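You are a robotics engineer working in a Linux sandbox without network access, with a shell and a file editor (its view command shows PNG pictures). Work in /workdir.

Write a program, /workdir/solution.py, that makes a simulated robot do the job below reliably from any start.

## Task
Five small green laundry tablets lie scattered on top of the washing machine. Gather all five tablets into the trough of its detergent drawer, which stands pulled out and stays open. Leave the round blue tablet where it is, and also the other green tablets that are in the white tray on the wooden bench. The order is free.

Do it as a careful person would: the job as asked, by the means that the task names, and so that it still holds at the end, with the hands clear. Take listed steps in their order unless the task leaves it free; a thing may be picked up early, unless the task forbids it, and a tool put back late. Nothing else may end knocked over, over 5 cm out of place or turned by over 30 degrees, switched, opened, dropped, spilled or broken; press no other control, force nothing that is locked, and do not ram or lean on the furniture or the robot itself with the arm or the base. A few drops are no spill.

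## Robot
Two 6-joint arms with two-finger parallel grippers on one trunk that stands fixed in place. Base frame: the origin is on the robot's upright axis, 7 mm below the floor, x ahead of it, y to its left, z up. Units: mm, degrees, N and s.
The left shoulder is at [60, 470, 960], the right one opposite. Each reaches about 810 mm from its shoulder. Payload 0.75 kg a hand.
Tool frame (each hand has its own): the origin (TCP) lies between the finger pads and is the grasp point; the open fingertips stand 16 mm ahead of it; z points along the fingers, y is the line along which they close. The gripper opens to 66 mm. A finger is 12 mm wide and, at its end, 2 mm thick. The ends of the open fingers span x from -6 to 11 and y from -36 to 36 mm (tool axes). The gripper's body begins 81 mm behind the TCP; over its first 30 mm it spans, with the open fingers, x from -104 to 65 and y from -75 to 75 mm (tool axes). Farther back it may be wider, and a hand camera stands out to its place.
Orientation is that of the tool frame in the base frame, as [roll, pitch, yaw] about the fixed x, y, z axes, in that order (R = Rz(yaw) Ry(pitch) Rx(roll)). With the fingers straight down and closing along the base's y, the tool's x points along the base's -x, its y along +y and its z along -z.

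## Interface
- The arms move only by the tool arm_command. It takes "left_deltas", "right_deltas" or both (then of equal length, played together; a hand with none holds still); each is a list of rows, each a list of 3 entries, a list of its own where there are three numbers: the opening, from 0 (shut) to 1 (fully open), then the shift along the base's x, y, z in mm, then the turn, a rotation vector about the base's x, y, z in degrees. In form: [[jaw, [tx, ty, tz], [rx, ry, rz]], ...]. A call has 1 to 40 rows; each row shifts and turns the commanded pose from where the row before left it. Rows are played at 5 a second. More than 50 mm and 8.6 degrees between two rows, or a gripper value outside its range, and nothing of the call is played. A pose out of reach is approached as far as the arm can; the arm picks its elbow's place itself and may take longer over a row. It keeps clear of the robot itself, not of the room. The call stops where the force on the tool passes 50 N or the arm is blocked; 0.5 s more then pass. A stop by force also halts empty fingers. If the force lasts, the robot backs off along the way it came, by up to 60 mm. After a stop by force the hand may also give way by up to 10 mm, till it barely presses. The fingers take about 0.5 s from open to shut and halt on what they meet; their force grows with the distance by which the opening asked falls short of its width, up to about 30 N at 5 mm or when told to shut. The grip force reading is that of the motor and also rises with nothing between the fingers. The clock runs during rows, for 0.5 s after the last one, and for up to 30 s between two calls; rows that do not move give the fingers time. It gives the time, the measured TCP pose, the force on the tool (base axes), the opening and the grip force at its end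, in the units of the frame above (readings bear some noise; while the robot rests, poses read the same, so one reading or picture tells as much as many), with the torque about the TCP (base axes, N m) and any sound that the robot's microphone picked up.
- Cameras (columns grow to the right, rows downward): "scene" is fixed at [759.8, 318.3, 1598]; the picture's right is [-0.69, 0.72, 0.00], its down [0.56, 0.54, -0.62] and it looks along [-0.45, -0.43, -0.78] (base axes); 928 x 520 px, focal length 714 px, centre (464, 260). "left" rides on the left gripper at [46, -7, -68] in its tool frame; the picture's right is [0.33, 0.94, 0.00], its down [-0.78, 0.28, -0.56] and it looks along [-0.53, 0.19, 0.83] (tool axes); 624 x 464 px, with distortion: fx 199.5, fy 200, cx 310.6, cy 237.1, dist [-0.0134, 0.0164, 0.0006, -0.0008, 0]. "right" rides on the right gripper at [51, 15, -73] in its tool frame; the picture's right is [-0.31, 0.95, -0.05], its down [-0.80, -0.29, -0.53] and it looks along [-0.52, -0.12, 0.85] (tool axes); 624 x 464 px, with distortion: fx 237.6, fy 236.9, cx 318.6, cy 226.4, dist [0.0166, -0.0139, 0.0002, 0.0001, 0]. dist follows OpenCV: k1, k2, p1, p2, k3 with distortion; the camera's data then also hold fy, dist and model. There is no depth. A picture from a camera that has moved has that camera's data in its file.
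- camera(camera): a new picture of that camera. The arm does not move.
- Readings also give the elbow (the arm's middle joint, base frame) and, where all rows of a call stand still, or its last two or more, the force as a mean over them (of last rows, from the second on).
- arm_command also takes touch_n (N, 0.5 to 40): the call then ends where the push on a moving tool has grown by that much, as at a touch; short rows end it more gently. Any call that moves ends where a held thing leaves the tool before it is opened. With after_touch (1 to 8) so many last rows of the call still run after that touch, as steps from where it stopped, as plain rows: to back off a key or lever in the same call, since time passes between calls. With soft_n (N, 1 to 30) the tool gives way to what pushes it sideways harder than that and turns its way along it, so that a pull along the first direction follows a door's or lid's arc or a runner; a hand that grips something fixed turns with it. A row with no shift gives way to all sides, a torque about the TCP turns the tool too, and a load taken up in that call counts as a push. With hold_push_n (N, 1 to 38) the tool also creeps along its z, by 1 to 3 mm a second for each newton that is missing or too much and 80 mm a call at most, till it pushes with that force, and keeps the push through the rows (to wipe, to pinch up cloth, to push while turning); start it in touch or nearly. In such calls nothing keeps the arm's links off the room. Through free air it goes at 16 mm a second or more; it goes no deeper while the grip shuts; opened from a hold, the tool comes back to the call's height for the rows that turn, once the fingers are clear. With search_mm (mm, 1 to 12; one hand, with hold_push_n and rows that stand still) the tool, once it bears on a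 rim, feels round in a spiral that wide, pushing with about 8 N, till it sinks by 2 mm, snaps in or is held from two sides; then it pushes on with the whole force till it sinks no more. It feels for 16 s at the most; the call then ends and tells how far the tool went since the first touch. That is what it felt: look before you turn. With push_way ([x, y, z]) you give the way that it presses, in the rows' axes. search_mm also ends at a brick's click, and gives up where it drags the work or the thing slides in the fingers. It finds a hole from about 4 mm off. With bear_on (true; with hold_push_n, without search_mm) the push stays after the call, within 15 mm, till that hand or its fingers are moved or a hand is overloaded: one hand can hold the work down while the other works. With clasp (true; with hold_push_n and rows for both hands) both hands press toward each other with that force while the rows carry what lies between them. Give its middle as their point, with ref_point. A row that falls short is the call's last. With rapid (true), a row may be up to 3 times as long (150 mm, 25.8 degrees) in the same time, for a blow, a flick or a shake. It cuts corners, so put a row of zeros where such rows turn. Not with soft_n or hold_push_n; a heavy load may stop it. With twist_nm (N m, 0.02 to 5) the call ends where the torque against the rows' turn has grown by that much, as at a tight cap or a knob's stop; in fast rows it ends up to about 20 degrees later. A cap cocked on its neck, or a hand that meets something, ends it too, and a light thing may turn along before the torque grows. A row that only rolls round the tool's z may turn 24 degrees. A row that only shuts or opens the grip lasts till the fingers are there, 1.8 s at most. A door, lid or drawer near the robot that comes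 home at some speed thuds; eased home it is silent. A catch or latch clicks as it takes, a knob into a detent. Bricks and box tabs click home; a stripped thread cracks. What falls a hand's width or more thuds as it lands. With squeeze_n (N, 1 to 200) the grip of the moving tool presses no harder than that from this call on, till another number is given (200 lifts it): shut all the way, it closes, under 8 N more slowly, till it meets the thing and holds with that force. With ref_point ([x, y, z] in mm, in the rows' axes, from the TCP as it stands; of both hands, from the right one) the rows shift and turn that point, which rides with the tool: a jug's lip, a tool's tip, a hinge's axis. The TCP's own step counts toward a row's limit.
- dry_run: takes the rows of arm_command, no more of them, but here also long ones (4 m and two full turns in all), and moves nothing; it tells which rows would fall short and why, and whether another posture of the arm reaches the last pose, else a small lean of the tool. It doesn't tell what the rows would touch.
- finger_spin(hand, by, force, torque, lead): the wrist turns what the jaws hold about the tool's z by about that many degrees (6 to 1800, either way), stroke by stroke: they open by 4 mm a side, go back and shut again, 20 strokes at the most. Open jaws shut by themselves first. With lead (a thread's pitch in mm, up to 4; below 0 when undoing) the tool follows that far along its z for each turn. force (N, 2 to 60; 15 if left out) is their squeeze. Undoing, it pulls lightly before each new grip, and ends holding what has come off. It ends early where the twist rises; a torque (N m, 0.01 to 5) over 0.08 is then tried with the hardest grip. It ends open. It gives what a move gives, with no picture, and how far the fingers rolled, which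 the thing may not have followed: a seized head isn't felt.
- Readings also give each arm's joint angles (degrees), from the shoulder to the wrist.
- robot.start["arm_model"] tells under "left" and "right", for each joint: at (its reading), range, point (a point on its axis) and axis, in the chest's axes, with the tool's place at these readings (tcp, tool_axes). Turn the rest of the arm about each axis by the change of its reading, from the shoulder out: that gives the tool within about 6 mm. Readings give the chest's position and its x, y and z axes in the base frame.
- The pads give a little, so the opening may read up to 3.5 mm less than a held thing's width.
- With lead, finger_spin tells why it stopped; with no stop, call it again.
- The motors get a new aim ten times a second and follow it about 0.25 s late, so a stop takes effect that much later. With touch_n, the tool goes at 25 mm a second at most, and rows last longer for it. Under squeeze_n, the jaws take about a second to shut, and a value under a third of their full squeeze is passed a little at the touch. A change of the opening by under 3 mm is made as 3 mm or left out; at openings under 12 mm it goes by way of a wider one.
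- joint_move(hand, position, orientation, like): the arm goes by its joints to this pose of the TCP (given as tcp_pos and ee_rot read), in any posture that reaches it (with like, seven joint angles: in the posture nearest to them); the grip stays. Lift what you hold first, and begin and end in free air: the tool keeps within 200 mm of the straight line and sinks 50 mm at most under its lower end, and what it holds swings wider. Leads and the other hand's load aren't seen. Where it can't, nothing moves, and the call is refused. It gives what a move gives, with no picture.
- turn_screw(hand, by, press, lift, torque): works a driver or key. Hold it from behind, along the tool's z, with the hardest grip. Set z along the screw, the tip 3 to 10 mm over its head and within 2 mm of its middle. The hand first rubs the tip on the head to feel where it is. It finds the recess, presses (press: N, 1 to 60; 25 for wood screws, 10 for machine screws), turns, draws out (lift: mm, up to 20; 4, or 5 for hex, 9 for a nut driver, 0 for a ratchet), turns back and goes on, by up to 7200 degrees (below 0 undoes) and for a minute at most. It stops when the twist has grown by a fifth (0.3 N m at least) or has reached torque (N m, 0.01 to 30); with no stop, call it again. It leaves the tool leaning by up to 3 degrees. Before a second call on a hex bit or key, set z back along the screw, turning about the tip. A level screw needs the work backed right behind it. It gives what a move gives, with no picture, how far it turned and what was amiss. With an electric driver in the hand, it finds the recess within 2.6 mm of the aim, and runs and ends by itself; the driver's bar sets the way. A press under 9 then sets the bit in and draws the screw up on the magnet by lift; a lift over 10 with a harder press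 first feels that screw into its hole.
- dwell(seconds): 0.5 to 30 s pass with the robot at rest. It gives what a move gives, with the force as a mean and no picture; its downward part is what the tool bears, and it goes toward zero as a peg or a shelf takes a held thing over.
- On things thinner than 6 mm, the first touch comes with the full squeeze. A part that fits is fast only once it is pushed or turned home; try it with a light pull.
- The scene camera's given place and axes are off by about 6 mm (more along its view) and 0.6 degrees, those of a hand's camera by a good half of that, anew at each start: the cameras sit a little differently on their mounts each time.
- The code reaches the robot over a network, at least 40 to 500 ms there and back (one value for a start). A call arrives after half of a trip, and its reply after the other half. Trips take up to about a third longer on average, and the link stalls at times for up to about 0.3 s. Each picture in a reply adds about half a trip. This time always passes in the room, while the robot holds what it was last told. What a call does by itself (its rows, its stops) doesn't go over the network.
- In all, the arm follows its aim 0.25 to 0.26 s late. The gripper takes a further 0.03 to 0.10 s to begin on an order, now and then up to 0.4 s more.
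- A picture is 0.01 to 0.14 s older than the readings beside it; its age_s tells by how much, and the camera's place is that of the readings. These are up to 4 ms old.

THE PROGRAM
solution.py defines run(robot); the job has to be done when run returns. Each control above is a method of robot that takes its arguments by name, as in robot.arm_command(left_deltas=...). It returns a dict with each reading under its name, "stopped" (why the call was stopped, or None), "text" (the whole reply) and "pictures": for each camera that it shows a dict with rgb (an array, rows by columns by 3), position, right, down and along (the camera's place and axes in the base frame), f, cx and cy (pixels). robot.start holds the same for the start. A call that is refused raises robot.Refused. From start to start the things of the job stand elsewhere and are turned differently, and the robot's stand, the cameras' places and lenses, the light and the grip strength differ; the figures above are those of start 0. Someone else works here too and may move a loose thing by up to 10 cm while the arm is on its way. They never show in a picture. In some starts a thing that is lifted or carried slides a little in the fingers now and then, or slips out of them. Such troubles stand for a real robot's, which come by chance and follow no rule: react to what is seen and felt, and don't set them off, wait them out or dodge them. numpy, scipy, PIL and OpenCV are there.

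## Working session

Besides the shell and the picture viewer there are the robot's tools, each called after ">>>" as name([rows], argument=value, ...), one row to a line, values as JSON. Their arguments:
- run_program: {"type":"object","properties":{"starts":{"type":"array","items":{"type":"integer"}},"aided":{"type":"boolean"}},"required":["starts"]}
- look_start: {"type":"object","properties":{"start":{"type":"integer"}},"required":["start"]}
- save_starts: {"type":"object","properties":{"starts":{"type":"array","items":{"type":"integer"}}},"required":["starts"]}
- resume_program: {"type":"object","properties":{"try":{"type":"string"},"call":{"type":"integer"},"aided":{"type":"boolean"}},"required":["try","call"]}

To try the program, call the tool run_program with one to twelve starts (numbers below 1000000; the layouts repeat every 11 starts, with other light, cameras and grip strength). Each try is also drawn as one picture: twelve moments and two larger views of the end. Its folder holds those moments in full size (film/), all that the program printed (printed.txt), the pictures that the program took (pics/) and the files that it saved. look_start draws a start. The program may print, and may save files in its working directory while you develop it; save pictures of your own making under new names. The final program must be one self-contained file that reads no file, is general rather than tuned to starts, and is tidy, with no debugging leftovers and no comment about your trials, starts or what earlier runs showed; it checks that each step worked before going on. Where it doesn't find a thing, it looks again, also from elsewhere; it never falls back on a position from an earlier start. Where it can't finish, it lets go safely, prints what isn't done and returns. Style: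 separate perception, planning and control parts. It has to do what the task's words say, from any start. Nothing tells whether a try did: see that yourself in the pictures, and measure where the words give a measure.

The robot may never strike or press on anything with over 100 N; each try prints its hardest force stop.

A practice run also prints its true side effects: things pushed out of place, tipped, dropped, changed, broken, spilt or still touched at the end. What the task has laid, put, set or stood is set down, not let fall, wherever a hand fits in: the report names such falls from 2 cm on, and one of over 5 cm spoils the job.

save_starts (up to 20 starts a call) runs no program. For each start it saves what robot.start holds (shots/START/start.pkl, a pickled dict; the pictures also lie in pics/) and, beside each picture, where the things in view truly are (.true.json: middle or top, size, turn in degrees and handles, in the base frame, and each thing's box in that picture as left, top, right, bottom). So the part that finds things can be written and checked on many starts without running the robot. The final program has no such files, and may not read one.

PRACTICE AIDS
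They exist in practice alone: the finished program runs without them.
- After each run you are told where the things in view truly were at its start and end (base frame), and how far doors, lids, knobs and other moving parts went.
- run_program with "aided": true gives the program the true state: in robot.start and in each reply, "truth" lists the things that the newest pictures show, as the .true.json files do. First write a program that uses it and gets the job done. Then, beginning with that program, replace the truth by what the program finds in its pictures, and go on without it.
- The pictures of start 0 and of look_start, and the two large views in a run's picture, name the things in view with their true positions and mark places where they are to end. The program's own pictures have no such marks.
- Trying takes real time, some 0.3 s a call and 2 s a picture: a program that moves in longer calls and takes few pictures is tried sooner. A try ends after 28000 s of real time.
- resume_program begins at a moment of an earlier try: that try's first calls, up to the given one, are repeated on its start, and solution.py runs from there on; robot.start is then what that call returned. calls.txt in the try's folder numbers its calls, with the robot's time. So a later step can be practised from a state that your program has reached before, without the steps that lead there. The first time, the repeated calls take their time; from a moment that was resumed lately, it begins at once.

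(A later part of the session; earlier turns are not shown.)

```bash
cd /workdir && cat src/b_pictures.py
```

```text
# ======================================================================================
# Perception: what single pictures show
# ======================================================================================

class Picture:
    """One picture with its lens. A view is the pose of the camera in the frame of the points."""

    def __init__(self, data):
        self.rgb = np.asarray(data["rgb"], np.float32)
        self.size = np.array(self.rgb.shape[1::-1])
        axes = Rotation.from_matrix(np.array([data["right"], data["down"], data["along"]]).T)
        self.stated = frame(data["position"], axes.as_matrix())
        self.focal = np.array([data["f"], data.get("fy", data["f"])])
        self.centre = np.array([data["cx"], data["cy"]]) - 0.5
        self.dist = np.array(data.get("dist", np.zeros(5)), float)
        self.smooth = cv2.GaussianBlur(self.rgb, (0, 0), 0.7)
        self.log = np.log(self.smooth + 8)
        self.grey = self.log.mean(axis=2)
        self.brightness = self.smooth.max(axis=2)
        self.dark = self.brightness < 0.36 * np.percentile(self.brightness, 85)
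        self.shaded = cv2.dilate(self.dark.astype(np.float32), np.ones((5, 5)))

    def project(self, view, points):
        """Pixels of points; NaN for those behind the camera or far outside its field."""
        local = apply(inverse(view), points)
        depth = np.where(local[..., 2] > 0.4 * length(local), local[..., 2], np.nan)
        x, y = local[..., 0] / depth, local[..., 1] / depth
        k1, k2, p1, p2, k3 = self.dist
        r2 = x * x + y * y
        gain = 1 + r2 * (k1 + r2 * (k2 + r2 * k3))
        bent = [x * gain + 2 * p1 * x * y + p2 * (r2 + 2 * x * x),
                y * gain + 2 * p2 * x * y + p1 * (r2 + 2 * y * y)]
        return np.stack(bent, axis=-1) * self.focal + self.centre

    def on_plane(self, view, pixels, height):
        """Where the rays of pixels meet a level plane; NaN where they miss it."""
        flat = (np.asarray(pixels, float).reshape(-1, 1, 2) - self.centre) / self.focal
        flat = cv2.undistortPoints(flat, np.eye(3), self.dist)[:, 0]
        rays = np.column_stack([flat, np.ones(len(flat))]) @ view[:3, :3].T
        reach = (height - view[2, 3]) / np.where(rays[:, 2] < -0.02, rays[:, 2], np.nan)
        return view[:3, 3] + rays * np.where(reach > 0, reach, np.nan)[:, None]

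    def holds(self, pixels, border=2):
        return np.all((pixels >= border) & (pixels <= self.size - 1 - border), axis=-1)

    @staticmethod
    def sample(image, pixels):
        """Values of an image at pixels of any shape; zero outside it."""
        flat = np.nan_to_num(pixels, nan=-99.0).reshape(-1, 2)
        grid = np.zeros((-(-max(len(flat), 1) // 1024) * 1024, 2), np.float32)
        grid[:len(flat)] = flat
        values = cv2.remap(image.astype(np.float32, copy=False), grid.reshape(-1, 1024, 2), None, cv2.INTER_LINEAR)
        return values.reshape(len(grid), -1)[:len(flat)].reshape(pixels.shape[:-1] + image.shape[2:])

    def profiles(self, image, pixels, normals, offsets, breadth):
        """Values along the normals, each a mean over a strip of that half breadth."""
        tangents = normals[:, ::-1] * (1, -1)
        grid = (pixels[:, None, None] + offsets[None, :, None, None] * normals[:, None, None]
                + np.arange(-breadth, breadth + 1)[None, None, :, None] * tangents[:, None, None])
        return self.sample(image, grid).mean(axis=2)

    def edge_maps(self, blur, ways=24):
        """For each direction, how near each pixel is to a straight edge that brightens that way (0 to 1)."""
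        dx, dy = cv2.Sobel(self.grey, -1, 1, 0) / 8, cv2.Sobel(self.grey, -1, 0, 1) / 8
        y, x = np.mgrid[-9:10, -9:10]
        maps = []
        for angle in np.arange(ways) * 2 * np.pi / ways:
            c, s = np.cos(angle), np.sin(angle)
            kernel = np.exp(-(x * c + y * s) ** 2 / 0.6 - (y * c - x * s) ** 2 / 40).astype(np.float32)
            across = cv2.filter2D(dx * c + dy * s, -1, kernel / kernel.sum())
            along = np.abs(cv2.filter2D(dy * c - dx * s, -1, kernel / kernel.sum()))
            strength = np.maximum(across - 2.5 * along - 0.002, 0).astype(np.float32)
            strength = cv2.dilate(strength / (strength + 0.015), np.ones((blur | 1, blur | 1), np.uint8))
            maps.append(cv2.GaussianBlur(strength, (0, 0), blur / 2))
        return np.array(maps)

    def edge_support(self, maps, pixels, tangents):
        """Values of edge_maps at pixels for edges that run along the tangents; NaN outside."""
        inside = self.holds(pixels) & np.isfinite(tangents).all(axis=-1)
        column, row = np.moveaxis(np.where(inside[..., None], pixels + 0.5, 0).astype(int), -1, 0)
        angle = np.nan_to_num(np.arctan2(-tangents[..., 0], tangents[..., 1]))
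        way = np.round(angle * len(maps) / (2 * np.pi)).astype(int) % len(maps)
        return np.where(inside, maps[way, row, column], np.nan)


@dataclass
class Edges:
    """Points on the machine's edges; those that slide are given with the drawer shut."""
    points: np.ndarray
    ways: np.ndarray
    slides: np.ndarray
    lines: np.ndarray

    def __getitem__(self, keep):
        return Edges(self.points[keep], self.ways[keep], self.slides[keep], self.lines[keep])

    def at(self, opening):
        return self.points - np.outer(self.slides, (opening, 0, 0))


def machine_edges(spacing):
    """Each edge runs so that, seen from above, its brighter upper face lies on its left."""
    outer, wall = TROUGH_HALF + TROUGH_WALL, TROUGH_FRONT - TROUGH_WALL
    fixed = [((0.5, 98, -3), (0.5, -100, -3)), ((-0.5, 80, -15.5), (-0.5, -80, -15.5)),
             ((-FASCIA, -112, -6.5), (-FASCIA, TOP_RIGHT + 10, -6.5)),
             ((8, TOP_RIGHT, -1.7), (380, TOP_RIGHT, -1.7)), ((TOP_DEPTH, -280, -0.3), (TOP_DEPTH, 98, -0.3)),
             ((TOP_DEPTH - 8, TOP_LEFT, -1.5), (8, TOP_LEFT, -1.5))]
    sliding = [((-FASCIA, 98, -6), (-FASCIA, -98, -6)), ((-1.5, -98, -6.5), (-1.5, 98, -6.5)),
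               ((-14, -PANEL_HALF, -6), (-6, -PANEL_HALF, -6)), ((-6, PANEL_HALF, -6), (-14, PANEL_HALF, -6)),
               ((wall, 74, RIM), (wall, -74, RIM)), ((TROUGH_FRONT, -74, RIM), (TROUGH_FRONT, 74, RIM))]
    sliding += [((24, y, RIM), (190, y, RIM)) for y in (-outer, TROUGH_HALF)]
    sliding += [((190, y, RIM), (24, y, RIM)) for y in (outer, -TROUGH_HALF)]
    rows = []
    for line, (start, end) in enumerate(np.array(fixed + sliding, float)):
        count = max(1, round(length(end - start) / spacing))
        rows += [(start + (end - start) * (k + 0.5) / count, unit(end - start), line >= len(fixed), line)
                 for k in range(count)]
    return Edges(*map(np.array, zip(*rows)))


@dataclass
class EdgeMatches:
    """Model edges with the steps in the picture that might be theirs."""
    edges: Edges
    pixels: np.ndarray
    normals: np.ndarray
    offsets: np.ndarray
    weights: np.ndarray


def match_edges(picture, view, opening, reach, hidden):
    """Look along the normal of each visible model edge for steps in brightness."""
    edges = FINE_EDGES
    points = edges.at(opening)
    pixels = picture.project(view, points)
    keep = (picture.holds(pixels, 8) & in_sight(view[:3, 3], points, opening)
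            & ~(edges.slides & (points[:, 0] > -12)) & (picture.sample(hidden, pixels) < 0.1))
    edges, points, pixels = edges[keep], points[keep], pixels[keep]
    _, thin = np.unique(np.column_stack([edges.lines, pixels // 9]), axis=0, return_index=True)
    edges, points, pixels = edges[thin], points[thin], pixels[thin]
    normals = np.nan_to_num(unit(picture.project(view, points + edges.ways) - pixels))[:, ::-1] * (1, -1)
    offsets = np.arange(-reach - 4, reach + 4.1, 0.5)
    slope = np.gradient(picture.profiles(picture.grey, pixels, normals, offsets, 4), 0.5, axis=1)
    sharp = slope - 0.8 * ndimage.median_filter(slope, size=(1, 21), mode="nearest")
    strength = np.maximum(np.minimum(sharp, slope), -0.1 * sharp)
    before, here, after = strength[:, :-2], strength[:, 1:-1], strength[:, 2:]
    places = pixels[:, None] + offsets[1:-1, None] * normals[:, None]
    peak = ((here > before) & (here >= after) & (here > 0.008) & picture.holds(places, 6)
            & (picture.sample(hidden, places) < 0.1))
    exact = offsets[1:-1] + 0.25 * (after - before) / np.maximum(2 * here - before - after, 1e-9) * peak
    nearby = np.maximum(ndimage.maximum_filter1d(here, 15, axis=1), 1e-9)
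    weights = np.where(peak, here / (here + 0.02) * np.minimum(1, 2 * here / nearby) ** 2, 0)
    best = np.argsort(-weights, axis=1)[:, :5]
    return EdgeMatches(edges, pixels, normals, np.take_along_axis(exact, best, 1), np.take_along_axis(weights, best, 1))


FINE_EDGES = machine_edges(4.0)


class Colours:
    """Tablet green and tablet blue in a picture, judged against the machine's white."""

    def __init__(self, picture, view):
        tint = picture.log[..., 1:] - picture.log[..., :1]
        pixels = picture.project(view, lattice(range(10, 330, 5), np.arange(TOP_RIGHT + 40, TOP_LEFT - 10, 5), [0]))
        pixels = pixels[picture.sample(~picture.dark, pixels) > 0.99]

        def white_among(chosen, otherwise):
            on_top = pixels[picture.sample(chosen, pixels) > 0.99]
            enough = len(on_top) > 60 + 0.2 * len(pixels)
            return np.median(picture.sample(tint, on_top), axis=0) if enough else otherwise

        # Glare washes the colour cast out, so the brightest parts get a white of their own.
        moderate = ~picture.dark & (picture.brightness < 228)
        room = np.median(tint[moderate], axis=0) if moderate.any() else np.zeros(2)
        white = white_among(moderate, white_among(picture.brightness < 241, room))
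        glare = np.interp(picture.brightness, (212, 240), (0, 1))[..., None]
        white = white + glare * (white_among(picture.brightness > 228, 0.7 * white) - white)
        self.greenness, blueness = np.moveaxis(tint - white.astype(np.float32), -1, 0)
        green, blue = (cv2.GaussianBlur(image, (0, 0), 0.8) for image in (self.greenness, blueness))
        mint = ((green > 0.08) & (blue > 0.06 - 0.9 * green) & (blue < 1.2 * green)
                & ~picture.dark & (picture.smooth[..., 0] < 232))
        # Tablets turn olive only in the trough's warm shade; over the top, olive is a leaf.
        olive = mint & (blue < 0.1 * green - 0.02)
        if olive.any():
            mint[olive] = picture.on_plane(view, np.argwhere(olive)[:, ::-1], 0.0)[:, 0] < 0
        self.green = cv2.morphologyEx(mint.astype(np.uint8), cv2.MORPH_OPEN, np.ones((3, 3), np.uint8))
        self.blue = (blue > 0.55) & (blue > green + 0.25) & (picture.smooth[..., 2] > 35)


def tablet_hull():
    """Points on the rounded corners of a tablet's green layer, from the tablet's centre."""
    ball = unit(np.array([p for p in itertools.product(range(4), repeat=3) if sum(p) == 3], float))
    half = np.array([TABLET[0], TABLET[1], GREEN_LAYER]) / 2
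    corners = [(half - TABLET_BEVEL + TABLET_BEVEL * ball) * signs for signs in itertools.product((-1, 1), repeat=3)]
    return np.vstack(corners) + UP * (TABLET[2] - GREEN_LAYER) / 2


TABLET_HULL = tablet_hull()
BLUE_HULL = np.array([turn(UP * angle) @ (BLUE_TABLET * (0.5, 0, side)) for angle in range(0, 360, 15)
                      for side in (-0.45, 0.45)])


@dataclass
class Outline:
    """Points of a tablet (in its own frame) and the pixels of its green border that they match."""
    points: np.ndarray
    pixels: np.ndarray
    normals: np.ndarray
    share: float

    def misfit(self, picture, view, pose):
        pixels = picture.project(view, apply(pose, self.points))
        return np.nan_to_num(np.sum((pixels - self.pixels) * self.normals, axis=1), nan=50.0)


def match_outline(picture, colours, view, pose, reach_mm, count=56):
    """Find the border of the green near the outline that a tablet at this pose would have."""
    corners = picture.project(view, apply(pose, TABLET_HULL))
    if not np.isfinite(corners).all():
        return None
    ring = cv2.convexHull(corners.astype(np.float32), returnPoints=False)[:, 0]
    ring = np.append(ring, ring[0])
    sides = np.diff(corners[ring], axis=0)
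    run = np.append(0, np.cumsum(length(sides)))
    stops = (np.arange(count) + 0.5) * run[-1] / count
    points = np.column_stack([np.interp(stops, run, column) for column in TABLET_HULL[ring].T])
    pixels = picture.project(view, apply(pose, points))
    normals = unit(sides)[np.searchsorted(run, stops) - 1, ::-1] * (1, -1)
    normals *= np.sign(np.sum(normals * (pixels - pixels.mean(axis=0)), axis=1))[:, None]

    inner = np.vstack([pixels + (pixels.mean(axis=0) - pixels) * share for share in (0.25, 0.5, 0.75)])
    inner = inner[picture.sample(colours.green, inner) > 0.99]
    if len(inner) < 12:
        return None
    level = np.median(picture.sample(colours.greenness, inner)) / 2
    reach = max(2.5, reach_mm * run[-1] / 125)
    offsets = np.linspace(-reach, reach, 2 * int(2 * reach) + 1)
    excess = picture.profiles(colours.greenness, pixels, normals, offsets, 1) - level
    cost = np.where((excess[:, :-1] > 0) & (excess[:, 1:] <= 0), np.abs(offsets[:-1]), np.inf)
    rows, step = np.arange(count), cost.argmin(axis=1)
    share = excess[rows, step] / np.maximum(excess[rows, step] - excess[rows, step + 1], 1e-6)
    found = pixels + normals * (offsets[step] + np.clip(share, 0, 1) * (offsets[1] - offsets[0]))[:, None]
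    keep = (np.isfinite(cost[rows, step]) & picture.holds(found, 4)
            & (picture.sample(picture.dark, found + 3 * normals) < 0.3)
            & (picture.sample(colours.green, found - 2.5 * normals) > 0.5))
    return Outline(points[keep], found[keep], normals[keep], keep.mean()) if keep.sum() >= 10 else None


def finger_edges():
    """Points on the outline of the open fingers as the hand's camera sees it, and the way it runs."""
    points, ways = [], []
    for side in (-1, 1):
        near, far = np.array([(8.5, side * JAW_SPAN / 2, TIP), (-2.1, side * JAW_SPAN / 2, TIP)])
        back, pad = np.array([(0.198, side * 0.451, -1), (-0.353, side * 0.096, -1)])
        ridge = near + (-0.7, side * 1.8, 0)
        for start, end in ((ridge + 22 * back, ridge + 3 * back), (0.8 * near + 0.2 * far, 0.2 * near + 0.8 * far),
                           (far + 4 * pad, far + 45 * pad)):
            points.append(np.linspace(start, end, 8))
            ways += [side * unit(end - start)] * 8
    return np.vstack(points), np.array(ways)


def match_fingers(picture, mount):
    """Find the outline of the open fingers; mount is the camera's stated pose on the tool."""
    points, ways = finger_edges()
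    pixels = picture.project(mount, points)
    normals = unit(picture.project(mount, points + ways) - pixels)[:, ::-1] * (-1, 1)
    grey = picture.smooth.mean(axis=2)
    light = cv2.GaussianBlur((~picture.dark).astype(np.float32), (0, 0), 1.5)
    shifts = np.mgrid[-10:10.1:1, -10:10.1:1, -15:15.1:1.5].reshape(3, -1).T @ mount[:3, :3].T
    trials = picture.project(mount, points + shifts[:, None])
    contrast = picture.sample(light, trials + 2.5 * normals) - picture.sample(light, trials - 2.5 * normals)
    pixels = trials[contrast.sum(axis=1).argmax()]
    offsets = np.arange(-5, 5.01, 0.25)
    rise = np.maximum(np.gradient(picture.profiles(grey, pixels, normals, offsets, 1), axis=1), 1e-6) ** 2
    pixels = pixels + normals * (rise @ offsets / rise.sum(axis=1))[:, None]
    keep = ((picture.sample(grey, pixels + 4 * normals) > 1.8 * picture.sample(grey, pixels - 3 * normals))
            & picture.holds(pixels, 6))
    return Outline(points[keep], pixels[keep], normals[keep], keep.mean()) if keep.mean() > 0.6 else None


def silhouette(picture, view, thing):
    """Mask of the coloured part of a thing, and the pixel of the mask's top left corner."""
    shapes = [BLUE_HULL if thing.blue else TABLET_HULL]
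    if not thing.blue and apply(inverse(thing.body), view[:3, 3])[2] < 0:
        shapes.append(TABLET_HULL * (1, 1, -1))
    rings = [picture.project(view, apply(thing.body, shape)) for shape in shapes]
    if not np.all(np.abs(np.vstack(rings) - picture.centre) < picture.size):
        return None
    corner = np.floor(rings[0].min(axis=0)).astype(int)
    mask = np.zeros(np.ceil(rings[0].max(axis=0) - corner + 1).astype(int)[::-1], np.uint8)
    for ring, value in zip(rings, (1, 0)):
        inner = ring - 0.7 * unit(ring - ring.mean(axis=0))
        cv2.fillConvexPoly(mask, cv2.convexHull(np.int32(16 * (inner - corner))), value, shift=4)
    return mask.astype(np.float32), corner


def window(image, corner, shape):
    """A part of an image, filled up with zeros beyond its border."""
    return cv2.warpAffine(image, np.float32([[1, 0, -corner[0]], [0, 1, -corner[1]]]), tuple(map(int, shape[::-1])))


def slide_onto(picture, view, evidence, thing):
    """Shift a thing to where its silhouette covers the most evidence; give that sum and the thing."""
    shape = silhouette(picture, view, thing)
    if shape is None:
        return -np.inf, thing
    mask, corner = shape
    play = np.array(mask.shape) // 2 + 1
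    sums = cv2.matchTemplate(window(evidence, corner - play[::-1], mask.shape + 2 * play), mask, cv2.TM_CCORR)
    _, best, _, place = cv2.minMaxLoc(cv2.GaussianBlur(sums, (3, 3), 0))
    pixel = picture.project(view, thing.centre) + place - play[::-1]
    shift = picture.on_plane(view, pixel, thing.centre[2])[0] - thing.centre
    return (best, replace(thing, foot=shifted(thing.foot, shift))) if np.isfinite(shift).all() else (-np.inf, thing)


def supports(picture, view, pixels, opening):
    """For the top and the trough's floor, which pixels might show a thing that lies there."""
    top, low = (picture.on_plane(view, pixels, level + TABLET[2]) for level in (0.0, FLOOR))
    on_top = np.all((top[:, :2] > (-FASCIA - 10, TOP_RIGHT - 10)) & (top[:, :2] < (TOP_DEPTH, TOP_LEFT + 10)), axis=1)
    inside = (low[:, 0] > TROUGH_FRONT - opening) & (low[:, 0] < 80) & (np.abs(low[:, 1]) < TROUGH_HALF)
    inside[inside] = in_sight(view[:3, 3], low[inside], opening)
    return {0.0: on_top, FLOOR: inside}


def is_borne(thing, opening):
    """Whether a thing has the top or the trough's floor under its middle."""
    x, y, _ = thing.centre
    if thing.in_drawer:
        return x > TROUGH_FRONT - opening and abs(y) < TROUGH_HALF
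    return x > (-FASCIA if y < -PANEL_HALF else 0) - 2 and TOP_RIGHT - 2 < y < TOP_LEFT + 2


def find_things(picture, view, colour, opening, blue):
    """Explain a colour mask by things that lie on the top or in the trough, the plainest first."""
    pixels = np.argwhere(colour)[:, ::-1]
    if not len(pixels):
        return []
    unexplained = np.zeros(colour.shape, np.uint8)
    unexplained[tuple(pixels[np.any(list(supports(picture, view, pixels, opening).values()), axis=0)].T[::-1])] = 1
    evidence = np.where(colour, 1, picture.shaded - 1).astype(np.float32)
    stances = [(0, 0)] if blue else [(face, yaw) for face in range(4) for yaw in range(0, 180 if face < 2 else 360, 12)]
    things = []
    for _ in range(30):
        _, thickness, _, seed = cv2.minMaxLoc(cv2.distanceTransform(unexplained, cv2.DIST_L2, 3))
        if thickness < 1.5:
            break
        trials = []
        for level, possible in supports(picture, view, [seed], opening).items():
            place = picture.on_plane(view, seed, level + TABLET[2] - GREEN_LAYER / 2)[0]
            close_up = length(place - view[:3, 3]) < 1.2 * picture.focal[0]
            trials += [Thing(upright(*place[:2], level, yaw), face, blue) for face, yaw in stances
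                       if possible[0] and (close_up or not face)]
        for count in (6, 1):
            scored = [slide_onto(picture, view, evidence, trial) for trial in trials]
            scored = [(score, trial) for score, trial in scored if is_borne(trial, opening)]
            scored.sort(key=lambda pair: -pair[0] * (0.8 if pair[1].face else 1))
            trials = [trial for _, trial in scored[:count]]
        cv2.circle(unexplained, seed, int(2 * thickness + 3), 0, -1)
        shape = silhouette(picture, view, trials[0]) if trials else None
        if shape is None:
            continue
        mask, corner = shape
        covered = window(evidence, corner, mask.shape)[mask > 0]
        hits, misses = np.sum(covered > 0), np.sum(covered < 0)
        if hits > max(20, 0.35 * len(covered), 2.5 * misses):
            ray = view[:3, 3] - trials[0].centre
            grain = ray @ ray / ray[2] / picture.focal[0]
            things.append(replace(trials[0], blur=2.5 * grain + 25 * max(0, 0.9 - hits / len(covered))))
            taken = cv2.dilate(window(mask, -corner, colour.shape), np.ones((5, 5))) > 0
            unexplained[taken], evidence[taken] = 0, -0.2
    return things


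def search_machine(picture, count=3, cell=5.0):
    """The likeliest stands (x, y, yaw, opening) of the machine, by where its edges would lie."""
    maps = picture.edge_maps(5) - 0.25
    busy = cv2.blur(np.maximum(maps.max(axis=0) + 0.25, picture.dark), (5, 5))
    edges = machine_edges(20.0)
    edges = edges[~edges.slides | (edges.points[:, 0] < 110)]
    layers = np.round(np.column_stack([edges.ways[:, :2], edges.points[:, 2] / 18])) * (1, 1, 18)
    plain = np.mgrid[30:330:60, TOP_RIGHT + 60:TOP_LEFT - 20:60].reshape(2, -1).T
    openings = np.arange(round(90 / cell), round(210 / cell))
    low, shape = np.array([-150.0, -650.0]), (round(950 / cell), round(1300 / cell))
    margin = np.array([-30.0, TOP_RIGHT - 8])
    grid = np.moveaxis(np.indices(np.add(shape, round(630 / cell))), 0, -1) * cell + low + margin

    def total(image, points):
        starts = np.round((points[:, :2] - margin) / cell).astype(int)
        return sum(image[i:i + shape[0], j:j + shape[1]] for i, j in starts)

    stands = []
    for yaw in np.arange(-70, 71, 2.0):
        view = inverse(upright(0, 0, TOP_HEIGHT, yaw)) @ picture.stated
        pixels = {z: picture.project(view, np.dstack([grid, np.full(grid.shape[:2], z)])) for z in set(layers[:, 2])}
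        body = total(picture.sample(0.2 - busy, pixels[0]), plain)
        drawer = np.zeros(shape)
        for dx, dy, z in np.unique(layers + 0.0, axis=0):
            tangents = (dx + dy) * np.gradient(pixels[z], axis=int(dy != 0))
            support = np.nan_to_num(picture.edge_support(maps, pixels[z], tangents))
            group = edges[np.all(layers == (dx, dy, z), axis=1)]
            body += total(support, group.points[~group.slides])
            drawer += 1.5 * total(support, group.points[group.slides])
        scores = np.array([body[openings[-1]:] + drawer[openings[-1] - k:-k] for k in openings])
        k, i, j = np.unravel_index(scores.argmax(), scores.shape)
        x, y, _ = turn(UP * yaw) @ (*(low + cell * np.array([i + openings[-1], j])), 0)
        stands.append((scores.max(), (x, y, yaw, cell * openings[k])))
    return [stand for score, stand in sorted(stands, reverse=True)[:count] if score > 33]
```

```bash
cd /workdir && cat src/a_geometry.py; cat dev/ed.py dev/hooks.py dev/ov.py
```

```text
"""Gather the five laundry tablets from the washing machine's top into its detergent drawer.

Units are mm and degrees. The machine's frame has its origin on the front edge of the top, over the
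middle of the drawer: x runs into the machine, y to the robot's left, z up.
"""
import itertools
from dataclasses import dataclass, replace

import cv2
import numpy as np
from scipy import ndimage
from scipy.spatial.transform import Rotation

# ======================================================================================
# Shapes and geometry
# ======================================================================================

HANDS = ("left", "right")
TABLET_COUNT = 5
TABLET = np.array([36.0, 28.0, 17.0])
GREEN_LAYER = 8.0           # the upper part of a tablet is green, the rest white
TABLET_BEVEL = 3.4
BLUE_TABLET = np.array([40.0, 40.0, 18.0])

TOP_HEIGHT = 864.0          # the machine's nominal height; the true one is measured
TOP_DEPTH, TOP_LEFT, TOP_RIGHT = 580.0, 104.0, -492.0
FASCIA = 18.5               # the control panel and the drawer's front stand out this far
PANEL_HALF, PANEL_TOP, PANEL_FOOT = 104.0, -5.0, -110.0
TROUGH_HALF, TROUGH_FRONT, TROUGH_WALL = 81.7, 17.0, 3.3
RIM, FLOOR = -36.3, -99.0

JAW_SPAN = 66.0
TIP = 16.0                  # the fingertips stand this far ahead of the TCP
UP = np.array([0.0, 0.0, 1.0])


def turn(vector):
    """Rotation matrix of a rotation vector."""
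    return cv2.Rodrigues(np.radians(np.asarray(vector, float)))[0]


def turn_vector(matrix):
    return Rotation.from_matrix(matrix[:3, :3]).as_rotvec(degrees=True)


def frame(position=(0, 0, 0), rotation=np.eye(3)):
    pose = np.eye(4)
    pose[:3, :3], pose[:3, 3] = rotation, position
    return pose


def upright(x, y, z, yaw):
    return frame((x, y, z), turn(UP * yaw))


def nudge(six):
    """Frame of a small shift and turn."""
    return frame(six[:3], turn(six[3:]))


def shifted(pose, offset):
    return frame(pose[:3, 3] + offset, pose[:3, :3])


def inverse(pose):
    return frame(-pose[:3, :3].T @ pose[:3, 3], pose[:3, :3].T)


def apply(pose, points):
    return np.asarray(points) @ pose[:3, :3].T + pose[:3, 3]


def difference(to, start):
    """Shift and rotation vector that lead from one pose to another."""
    return to[:3, 3] - start[:3, 3], turn_vector(to[:3, :3] @ start[:3, :3].T)


def between(start, end, share):
    shift, vector = difference(end, start)
    return frame(start[:3, 3] + share * shift, turn(share * vector) @ start[:3, :3])


def length(vector):
    return np.linalg.norm(vector, axis=-1)


def unit(vector):
    return vector / np.maximum(length(vector), 1e-9)[..., None]


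def heading(vector):
    return float(np.degrees(np.arctan2(vector[1], vector[0])))


def wrap(angle, period=360.0):
    return (angle + period / 2) % period - period / 2


def lattice(*axes):
    return np.array(list(itertools.product(*axes)), float)


def tool_axes(azimuth, tilt=0.0, roll=0.0):
    """Fingers that point down, swung forward toward an azimuth by tilt and sideways by roll."""
    return turn(UP * azimuth) @ turn((roll, 0, 0)) @ turn((0, -tilt, 0)) @ np.diag([-1.0, 1.0, -1.0])


def machine_boxes(opening):
    """The solid parts of the machine and its drawer, as lower and upper corners."""
    front, outer, foot = TROUGH_FRONT - opening, TROUGH_HALF + TROUGH_WALL, FLOOR - 5
    return np.array([
        [(0, TOP_RIGHT, -850), (TOP_DEPTH, TOP_LEFT, 0)],
        [(-FASCIA, TOP_RIGHT, PANEL_FOOT), (0, -PANEL_HALF - 2, PANEL_TOP)],
        [(-FASCIA - opening, -PANEL_HALF, PANEL_FOOT), (-1 - opening, PANEL_HALF, PANEL_TOP)],
        [(front - TROUGH_WALL, -outer, foot), (front, outer, RIM)],
        [(front, -outer, foot), (0, -TROUGH_HALF, RIM)],
        [(front, TROUGH_HALF, foot), (0, outer, RIM)],
        [(front, -outer, foot), (0, outer, FLOOR)]], float)


def in_sight(eye, points, opening):
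    """Which points the machine and its drawer don't hide from an eye."""
    boxes = machine_boxes(opening)
    boxes[:3] += [[0.5, 2, 2], [-2, -2, -4]]
    rays = unit(eye - points)[:, None, None] + 1e-9
    reach = (boxes[None] - points[:, None, None]) / rays
    enter, leave = reach.min(axis=2).max(axis=2), reach.max(axis=2).min(axis=2)
    return ~((leave > np.maximum(enter, 5.0)) & (enter < length(eye - points)[:, None])).any(axis=1)


FACES = [turn(vector) for vector in ((0, 0, 0), (180, 0, 0), (90, 0, 0), (0, 90, 0))]


@dataclass(eq=False)
class Thing:
    """A green tablet on one of its FACES, or the blue one. foot is the middle of its underside."""
    foot: np.ndarray
    face: int = 0
    blue: bool = False
    blur: float = 0.0       # how far off its place may be

    @property
    def size(self):
        return BLUE_TABLET if self.blue else np.abs(FACES[self.face] @ TABLET)

    @property
    def body(self):
        return self.foot @ frame(UP * self.size[2] / 2, FACES[self.face])

    @property
    def centre(self):
        return self.body[:3, 3]

    @property
    def in_drawer(self):
        return self.foot[2, 3] < RIM

    def gap(self, points):
        """Distance of points from the thing; below zero inside it."""
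        local = apply(inverse(self.foot), points)
        if self.blue:
            return depth_or_gap(np.stack([length(local[..., :2]), local[..., 2]], axis=-1) - self.size[1:] * (0.5, 1))
        local[..., :2] = np.abs(local[..., :2])
        return depth_or_gap(local - self.size * (0.5, 0.5, 1))


def depth_or_gap(excess):
    """Signed distance from a box, given how far a point lies beyond it along each axis."""
    return length(np.maximum(excess, 0)) + np.minimum(excess.max(axis=-1), 0)


class Chain:
    """Kinematics of one arm."""

    JOINTS = [0, 1, 3, 4, 5, 6]

    def __init__(self, start, hand):
        self.hand, model = hand, start["arm_model"][hand]
        chest = frame(start["chest position"], np.array(start["chest axes"]).T)
        self.zero = np.array(model["at"])[self.JOINTS]
        self.limits = np.array(model["range"])[self.JOINTS]
        self.points = apply(chest, model["point"])[self.JOINTS]
        self.axes = unit(np.array(model["axis"])[self.JOINTS]) @ chest[:3, :3].T
        axes = Rotation.from_matrix(np.array(model["tool_axes"]).T).as_matrix()
        self.tool = chest @ frame(model["tcp"], axes)
        self.shoulder, elbow, wrist = self.points[[1, 2, 4]]
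        self.span = length(elbow - self.shoulder) + length(wrist - elbow)
        self.wrist_in_tool = apply(inverse(self.tool), wrist)

    def links(self, joints):
        """The tool's pose, and a point and the axis of each joint."""
        pose, points, axes = np.eye(4), [], []
        for point, axis, angle in zip(self.points, self.axes, joints - self.zero):
            points.append(apply(pose, point))
            axes.append(pose[:3, :3] @ axis)
            rotation = turn(axis * angle)
            pose = pose @ frame(point - rotation @ point, rotation)
        return pose @ self.tool, np.array(points), np.array(axes)

    def pose(self, joints):
        return self.links(joints)[0]

    def twist(self, pose):
        """How far the hand is turned about the upright, from looking straight away from the shoulder."""
        return wrap(heading(pose[:3, 1]) - 90 - heading(pose[:3, 3] - self.shoulder))

    def seed(self, goal):
        """Joint angles with the elbow up and the fingers down that face a goal."""
        joints = np.array([0.0, 25.0, 65.0, 0.0, 75.0, 0.0])
        joints[0] = wrap(heading(goal[:3, 3] - self.shoulder) - heading(self.pose(joints)[:3, 3] - self.shoulder))
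        joints[5] = self.twist(goal)
        joints[[0, 5]] *= np.sign(self.links(joints)[2][[0, 5], 2])
        return joints

    def solve(self, goal):
        """Joint angles that give a pose, or come closest to it."""
        joints = self.seed(goal)
        for _ in range(40):
            pose, points, axes = self.links(joints)
            error = np.concatenate(difference(goal, pose))
            if np.abs(error).max() < 0.005:
                break
            jacobian = np.hstack([np.radians(np.cross(axes, pose[:3, 3] - points)), axes]).T
            step = np.linalg.solve(jacobian.T @ jacobian + 1e-3 * np.eye(6), jacobian.T @ error)
            joints += step * min(1.0, 15.0 / np.abs(step).max())
        return joints

    def slack(self, pose):
        """How much farther the wrist could go from the shoulder."""
        return self.span - length(apply(pose, self.wrist_in_tool) - self.shoulder)

    def within_reach(self, pose, slack=6.0):
        """The pose, drawn toward the shoulder as far as it takes to keep the elbow bent."""
        inward = unit((self.shoulder - apply(pose, self.wrist_in_tool)) * (1, 1, 0))
        return shifted(pose, inward * max(0.0, slack - self.slack(pose)))

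    def load(self, joints):
        """Rough torque of the arm's own weight on each joint, in N m."""
        pose, points, axes = self.links(joints)
        lumps = [(1, (points[1] + points[2]) / 2, 8.0), (2, (points[2] + points[4]) / 2, 7.5),
                 (5, apply(pose, (-15, 0, -125)), 8.0)]
        torque = np.zeros(6)
        for last, place, weight in lumps:
            arms = np.cross((place - points[:last + 1]) / 1000, -weight * UP)
            torque[:last + 1] += np.sum(arms * axes[:last + 1], axis=1)
        return torque


def sub(f,a,b):
    t=open(f).read();assert t.count(a)==1,(f,a,t.count(a));open(f,'w').write(t.replace(a,b))
def cut(f,a,b,new):
    t=open(f).read();i=t.index(a);j=t.index(b,i) if b else len(t);open(f,'w').write(t[:i]+new+t[j:])
A,B,C,D,E,F=['/workdir/src/'+n+'.py' for n in ('a_geometry','b_pictures','c_world','d_planning','e_control','f_job')]


# DEV hooks
import pickle, time
_n=[0];_f=open('log.txt','w');_rec=[];_t0=time.time()
def _s(a):
    if isinstance(a,np.ndarray) and a.shape==(4,4):
        az=heading(a[:3,1])-90;R=turn(-UP*az)@a[:3,:3];return f"({a[0,3]:.0f},{a[1,3]:.0f},{a[2,3]:.1f} a{wrap(az):.0f} t{np.degrees(np.arcsin(R[0,2])):.0f} r{np.degrees(np.arcsin(R[2,1])):.0f})"
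    if isinstance(a,np.ndarray): return '['+' '.join(f'{v:.1f}'.replace('.0','') for v in a.ravel())+']'
    return f'{a:.1f}' if isinstance(a,float) else str(a)
def log(*a):
    t=f'{_n[0]} '+' '.join(map(_s,a));_f.write(t+'\n');_f.flush()
    if str(a[0]).isupper(): print(t[:110])
def overlay(fit):
    p=fit.picture;v,o=fit.state();im=p.rgb[...,::-1].astype(np.uint8).copy();m=match_edges(p,v,o,4,fit.hidden);c=fit.closeness()
    for q,k in zip(m.pixels,c): cv2.circle(im,(int(q[0]+.5),int(q[1]+.5)),1,(0,160,0) if k>.4 else (0,0,255),-1)
    for t in fit.things:
        px=p.project(v,apply(t.body,BLUE_HULL if t.blue else TABLET_HULL))
        if np.isfinite(px).all(): cv2.polylines(im,[cv2.convexHull(np.int32(px+.5))],True,(0,0,255) if t.face else (255,0,255))
    return im
def show(job,cam,good):
    w=job.world;im=overlay(w.fit);cv2.putText(im,f'{_n[0]} {cam}',(5,25),0,.8,(0,255,255),2);cv2.imwrite(f'o{_n[0]:03d}.jpg',im)
    log('look' if good else 'BADLOOK',cam,f'a{w.fit.agreement(.65):.2f} z{length(w.fit.z):.1f} o{w.opening:.0f} n{w.counted}',' '.join(f"{'B' if t.blue else 'D' if t.in_drawer else 'T'}{'f%d'%t.face if t.face else ''}({t.centre[0]:.0f},{t.centre[1]:.0f})" for t in sorted(w.things,key=lambda t:t.centre[0])))
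def snap(job,arm):
    p=arm.picture();im=p.rgb[...,::-1].astype(np.uint8).copy()
    if job.load: cv2.polylines(im,[cv2.convexHull(np.int32(p.project(job.world.mounts[arm.hand],apply(job.load.tablet.body,TABLET_HULL))+.5))],True,(255,0,255))
    cv2.putText(im,f'{_n[0]} held',(5,25),0,.8,(0,255,255),2);cv2.imwrite(f'o{_n[0]:03d}.jpg',im);log('  snap',arm.width)
class _Spy:
    def __init__(s,r): s.r=r;s.start=r.start;s.Refused=r.Refused;s.F=0
    def __getattr__(s,k):
        def f(**a):
            r=getattr(s.r,k)(**a);_n[0]+=1;_rec.append((k,a,{x:y for x,y in r.items() if x!='pictures'}))
            s.F=max(s.F,*[length(np.array(r.get(h+'_wrist_force',[0]))) for h in HANDS])
            for l in r['text'].split('\n'):
                if 'sound' in l.lower() or 'heard' in l.lower(): log('SOUND',l)
            return r
        return f
_run=run
def run(robot):
    s=_Spy(robot)
    try: _run(s)
    finally:
        pickle.dump((dict(robot.start),_rec),open('rec.pkl','wb'));log('END',f"F{s.F:.0f} real {time.time()-_t0:.0f}")
import sys,glob,cv2
sys.path.insert(0,'/workdir/dev')
from plot import grid
ims=[]
for a in sys.argv[1:]:
    if '_' in a: d=sorted(glob.glob('/workdir/runs/*'+a))[-1];continue
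    im=cv2.imread(f'{d}/o{int(a):03d}.jpg');ims.append(cv2.resize(im,(520,387),interpolation=cv2.INTER_AREA))
grid(ims,min(3,len(ims)),'/tmp/p.png')
```

```bash
cd /workdir && grep -v '   miss' runs/013_start12/log.txt | cut -c1-170 | sed -n '1,200p' | grep -n -A70 FLIPPED | cut -c1-170 | head -90; echo; grep -v '   miss' runs/013_start25/log.txt | cut -c1-170 | head -40
```

```text
23:45 FLIPPED
24-48 look scene a0.89 z0.5 o197 n0 T(71,-138) T(96,-25) T(97,-275) B(198,14) T(198,-201)
25-51 look left a0.79 z1.2 o196 n0 T(71,-138) T(97,-25) T(97,-275) B(198,14) T(198,-201)
26-53 look left a0.81 z0.8 o196 n0 T(71,-138) T(97,-275) T(97,-25) B(198,14) T(198,-201)
27-55 look left a0.70 z1.4 o196 n0 T(72,-138) T(97,-275) T(97,-24) B(195,17) T(198,-201)
28-56 look scene a0.85 z0.2 o196 n0 T(71,-138) T(97,-25) T(97,-275) B(198,14) T(198,-201)
29-58 look left a0.83 z1.0 o196 n0 T(71,-138) T(96,-25) T(97,-275) B(195,17) T(198,-201)
30-58 grasp left (96,-24,22.1 a-53 t20 r0) m 6.8 w 28.0
31-64 look left a0.78 z0.4 o196 n0 T(71,-138) T(96,-24) T(97,-275) B(195,17) T(198,-201)
32-64   at (95,-24,19.2 a-53 t20 r0) foot [4.9 0.7 18.6]
33-65   width 27.4
34-67   slid [3.1 0 1] [-0 0.7 -0]
35-67 down left (-153,-22,-77.6 a-180 t20 r0)
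36-70   at (-153,-23,-76.4 a-180 t20 r0)
37-74 look left a0.73 z0.9 o196 n1 D(-152,-23) T(71,-138) T(97,-275) B(195,17) T(198,-201)
38-75 look scene a0.87 z0.3 o196 n1 D(-152,-23) T(71,-138) T(97,-275) B(198,14) T(198,-201)
39-79 look right a0.77 z2.9 o196 n1 D(-153,-24) T(71,-138) T(98,-274) B(198,14) T(198,-201)
40-81 look right a0.73 z0.8 o196 n1 D(-153,-24) T(71,-138) T(98,-274) B(198,14) T(199,-200)
41-83 look right a0.76 z1.0 o196 n1 D(-153,-24) T(71,-138) T(97,-274) T(198,-200) B(198,14)
42-85 look right a0.80 z0.9 o196 n1 D(-153,-24) T(70,-138) T(97,-274) T(197,-200) B(198,14)
43-85 grasp right (70,-138,21.8 a3 t15 r0) m 6.6 w 28.0
44-88 look right a0.79 z0.4 o196 n1 D(-153,-24) T(70,-138) T(97,-274) T(198,-200) B(198,14)
45-88   at (70,-139,20.2 a3 t15 r-0) foot [4.9 0.6 19.6]
46-89   width 28.1
47-91   slid [-2.2 0 -1.4] [0 -0.6 0]
48-91 down right (42,22,24.1 a60 t45 r0)
49-93   at (42,23,23.3 a60 t45 r-0)
50-97 look right a0.65 z0.7 o196 n1 D(-153,-24) T(43,25) Tf1(58,85) T(97,-274) B(191,16) T(198,-200)
51-98 look scene a0.76 z0.2 o196 n1 D(-152,-23) T(43,25) T(97,-275) B(198,14) T(198,-201)
52-102 look left a0.77 z0.5 o196 n1 D(-152,-23) T(45,25) T(97,-275) B(198,14) T(198,-201)
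53-102 grasp left (43,23,20.0 a-125 t0 r0) m 8.1 w 28.0
54-105 look left a0.75 z0.6 o196 n1 D(-152,-23) T(45,25) T(97,-275) B(198,14) T(198,-201)
55-105   at (44,23,19.7 a-125 t-0 r-0) foot [1.9 -0.3 19.7]
56-106   width 27.4
57-108   slid [-1.7 0 -1.6] [0 -1.9 0]
58-108 down left (-99,-46,-80.2 a-90 t0 r0)
59-110   at (-100,-45,-80.8 a-90 t0 r-0)
60-114 look left a0.72 z0.8 o196 n2 D(-152,-23) D(-98,-42) T(97,-275) B(198,14) T(198,-201)
61-115 look scene a0.85 z0.2 o196 n2 D(-152,-23) D(-98,-42) T(97,-275) B(198,14) T(198,-201)
62-119 look right a0.78 z0.4 o196 n2 D(-152,-23) D(-98,-42) T(97,-275) B(198,14) T(198,-200)
63-119 grasp right (197,-202,22.3 a53 t25 r0) m 5.9 w 28.0
64-122 look right a0.80 z0.2 o196 n2 D(-152,-23) D(-98,-42) T(97,-275) B(198,14) T(198,-200)
65-122   at (197,-202,22.5 a54 t25 r0) foot [7.8 -0.4 21.2]
66-123   width 27.4
67-125   slid [-3.3 0 -2] [-0 -1.2 -0]
68-125 down right (41,22,23.3 a60 t45 r0)
69-128   at (42,22,26.8 a60 t45 r0)
70-132 look right a0.66 z1.0 o196 n2 D(-152,-23) D(-98,-42) T(46,33) T(97,-275) B(191,15)
71-133 look scene a0.77 z0.2 o196 n2 D(-151,-23) D(-98,-42) T(46,33) T(97,-275) B(198,14)
72-137 look left a0.72 z0.8 o196 n2 D(-151,-23) D(-98,-42) T(47,33) T(97,-275) B(194,16)
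73-137 grasp left (46,31,20.0 a-113 t0 r0) m 8.2 w 28.0
74-140 look left a0.68 z0.7 o196 n2 D(-151,-23) D(-98,-42) T(46,34) T(97,-275) B(194,16)
75-140   at (45,31,19.9 a-113 t0 r0) foot [3.1 0.1 19.9]
76-141   width 27.4
77-143   slid [-0.1 0 -0] [-0 -0.1 0]
78-143 down left (-140,23,-79.1 a-180 t0 r0)
79-146   at (-140,22,-78.6 a180 t0 r0)
80-150 look left a0.76 z0.9 o196 n3 D(-152,-23) D(-136,22) D(-99,-42) T(97,-275) B(194,16)
81-151 look scene a0.88 z0.2 o196 n3 D(-152,-23) D(-136,22) D(-98,-42) T(97,-275) B(198,14)
82-155 look right a0.78 z0.4 o196 n3 D(-152,-23) D(-136,22) D(-98,-42) T(97,-274) B(198,14)
83-155 grasp right (97,-272,20.0 a104 t0 r0) m 8.3 w 28.0
84-158 look right a0.75 z0.2 o196 n3 D(-152,-23) D(-136,22) D(-98,-42) T(97,-274) B(198,14)
85-158   at (97,-272,20.2 a104 t0 r0) foot [2.5 0.6 20.2]
86-159   width 27.4
87-161   slid [-0.5 0 -1.3] [-0 -0.4 0]
88-161 down right (44,-49,25.7 a60 t25 r0)
89-163   at (45,-50,25.3 a60 t25 r-0)
90-167 look right a0.73 z0.4 o196 n3 D(-152,-23) D(-136,22) D(-98,-42) T(43,-52) B(198,14)
91-168 look scene a0.81 z0.2 o196 n3 D(-153,-23) D(-136,22) D(-98,-42) T(43,-52) B(198,14)
92-172 look left a0.68 z0.7 o196 n3 D(-153,-23) D(-136,22) D(-98,-42) T(43,-52) Tf1(60,88) B(198,14)
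93-172 grasp left (42,-52,21.8 a-30 t15 r0) m 6.4 w 36.0

3 look scene a0.78 z1.2 o197 n0 T(67,8) T(77,-61) T(78,-120) T(100,-178) T(120,-313) B(131,-38)
6 look left a0.67 z2.1 o195 n0 T(67,8) T(78,-61) T(79,-120) T(100,-178) T(120,-313) B(131,-38)
8 look left a0.70 z1.0 o194 n0 T(69,8) T(79,-61) T(80,-120) T(100,-178) T(120,-313) B(131,-38)
10 look left a0.65 z0.8 o194 n0 T(69,9) T(79,-61) T(80,-120) T(100,-179) T(120,-313) B(133,-35)
11 look scene a0.76 z0.8 o195 n0 T(69,9) T(78,-61) T(79,-120) T(100,-178) T(120,-312) B(132,-39)
13 look left a0.82 z0.6 o195 n0 T(69,8) T(79,-61) T(79,-121) T(100,-178) T(120,-312) B(132,-39)
13 grasp left (71,9,20.0 a13 t0 r0) m 8.5 w 28.0
20 look left a0.82 z0.6 o195 n0 T(68,8) T(78,-62) T(79,-121) T(100,-178) T(120,-312) B(132,-39)
20   at (72,7,22.1 a13 t0 r-0) foot [3.3 1.9 22.1]
21   width 27.4
23   slid [1.1 0 1.7] [-0 1.8 0]
23 down left (-90,76,-79.0 a0 t0 r0)
26 Miss there is no tablet between the fingers
29 SOUND heard: thud
30 look left a0.72 z1.1 o194 n1 D(-71,-33) T(78,-62) T(79,-121) T(100,-178) T(120,-312) B(132,-39)
31 look scene a0.79 z0.5 o195 n1 D(-71,-33) T(77,-61) T(79,-120) T(100,-178) T(120,-313) B(132,-39)
33 look left a0.80 z0.5 o195 n1 D(-71,-33) T(78,-61) T(79,-121) T(100,-178) T(120,-313) B(129,-36)
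33 grasp left (78,-61,21.8 a-11 t15 r0) m 4.6 w 36.0
36 look left a0.80 z0.6 o195 n1 D(-71,-33) T(78,-61) T(79,-121) T(100,-178) T(120,-313) B(129,-34)
36   at (79,-61,22.5 a-11 t15 r0) foot [5.9 -0.9 21.7]
37   width 35.3
39   slid [-3.4 0 -1.1] [-0 -1.5 0]
39 down left (-62,22,-77.3 a0 t10 r0)
42   at (-63,22,-76.8 a-0 t10 r0)
46 look left a0.73 z0.9 o195 n2 D(-71,-33) D(-64,24) T(79,-121) T(100,-178) T(120,-313) B(132,-35)
47 look scene a0.78 z0.4 o195 n2 D(-73,-32) D(-64,24) T(78,-120) T(100,-178) T(120,-313) B(131,-39)
49 look left a0.77 z0.6 o195 n2 D(-73,-32) D(-64,24) T(79,-120) T(100,-179) T(120,-313) B(130,-35)
49 grasp left (75,-120,22.3 a-4 t35 r0) m 4.6 w 28.0
52 look left a0.76 z0.6 o195 n2 D(-73,-32) D(-64,24) T(80,-121) T(100,-179) T(120,-313) B(130,-35)
52   at (73,-120,22.4 a-5 t35 r0) foot [7.7 -0.5 22]
53   width 27.4
55   slid [-3.3 0 -0.5] [0 0.9 -0]
55 down left (-125,-38,-76.3 a-120 t30 r0)
58   at (-125,-37,-76.1 a-120 t30 r-1)
62 look left a0.61 z0.7 o195 n2 D(-128,-39) D(-73,-32) D(-64,24) T(100,-179) T(120,-313) B(130,-35)
63 look scene a0.79 z0.4 o195 n3 D(-128,-39) D(-73,-32) D(-64,24) T(100,-179) T(120,-313) B(131,-39)
67 look right a0.72 z1.1 o195 n3 D(-128,-39) D(-73,-31) D(-64,24) T(101,-179) T(121,-314) B(131,-39)
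69 look right a0.67 z1.0 o195 n3 D(-128,-39) D(-74,-24) D(-64,24) T(102,-180) T(121,-314) B(131,-39)
71 look right a0.81 z1.5 o195 n3 D(-128,-39) D(-74,-24) D(-64,24) T(100,-180) T(120,-314) B(133,-36)
73 look right a0.76 z0.9 o195 n3 D(-128,-39) D(-74,-24) D(-64,24) T(101,-180) T(120,-314) B(132,-39)
```

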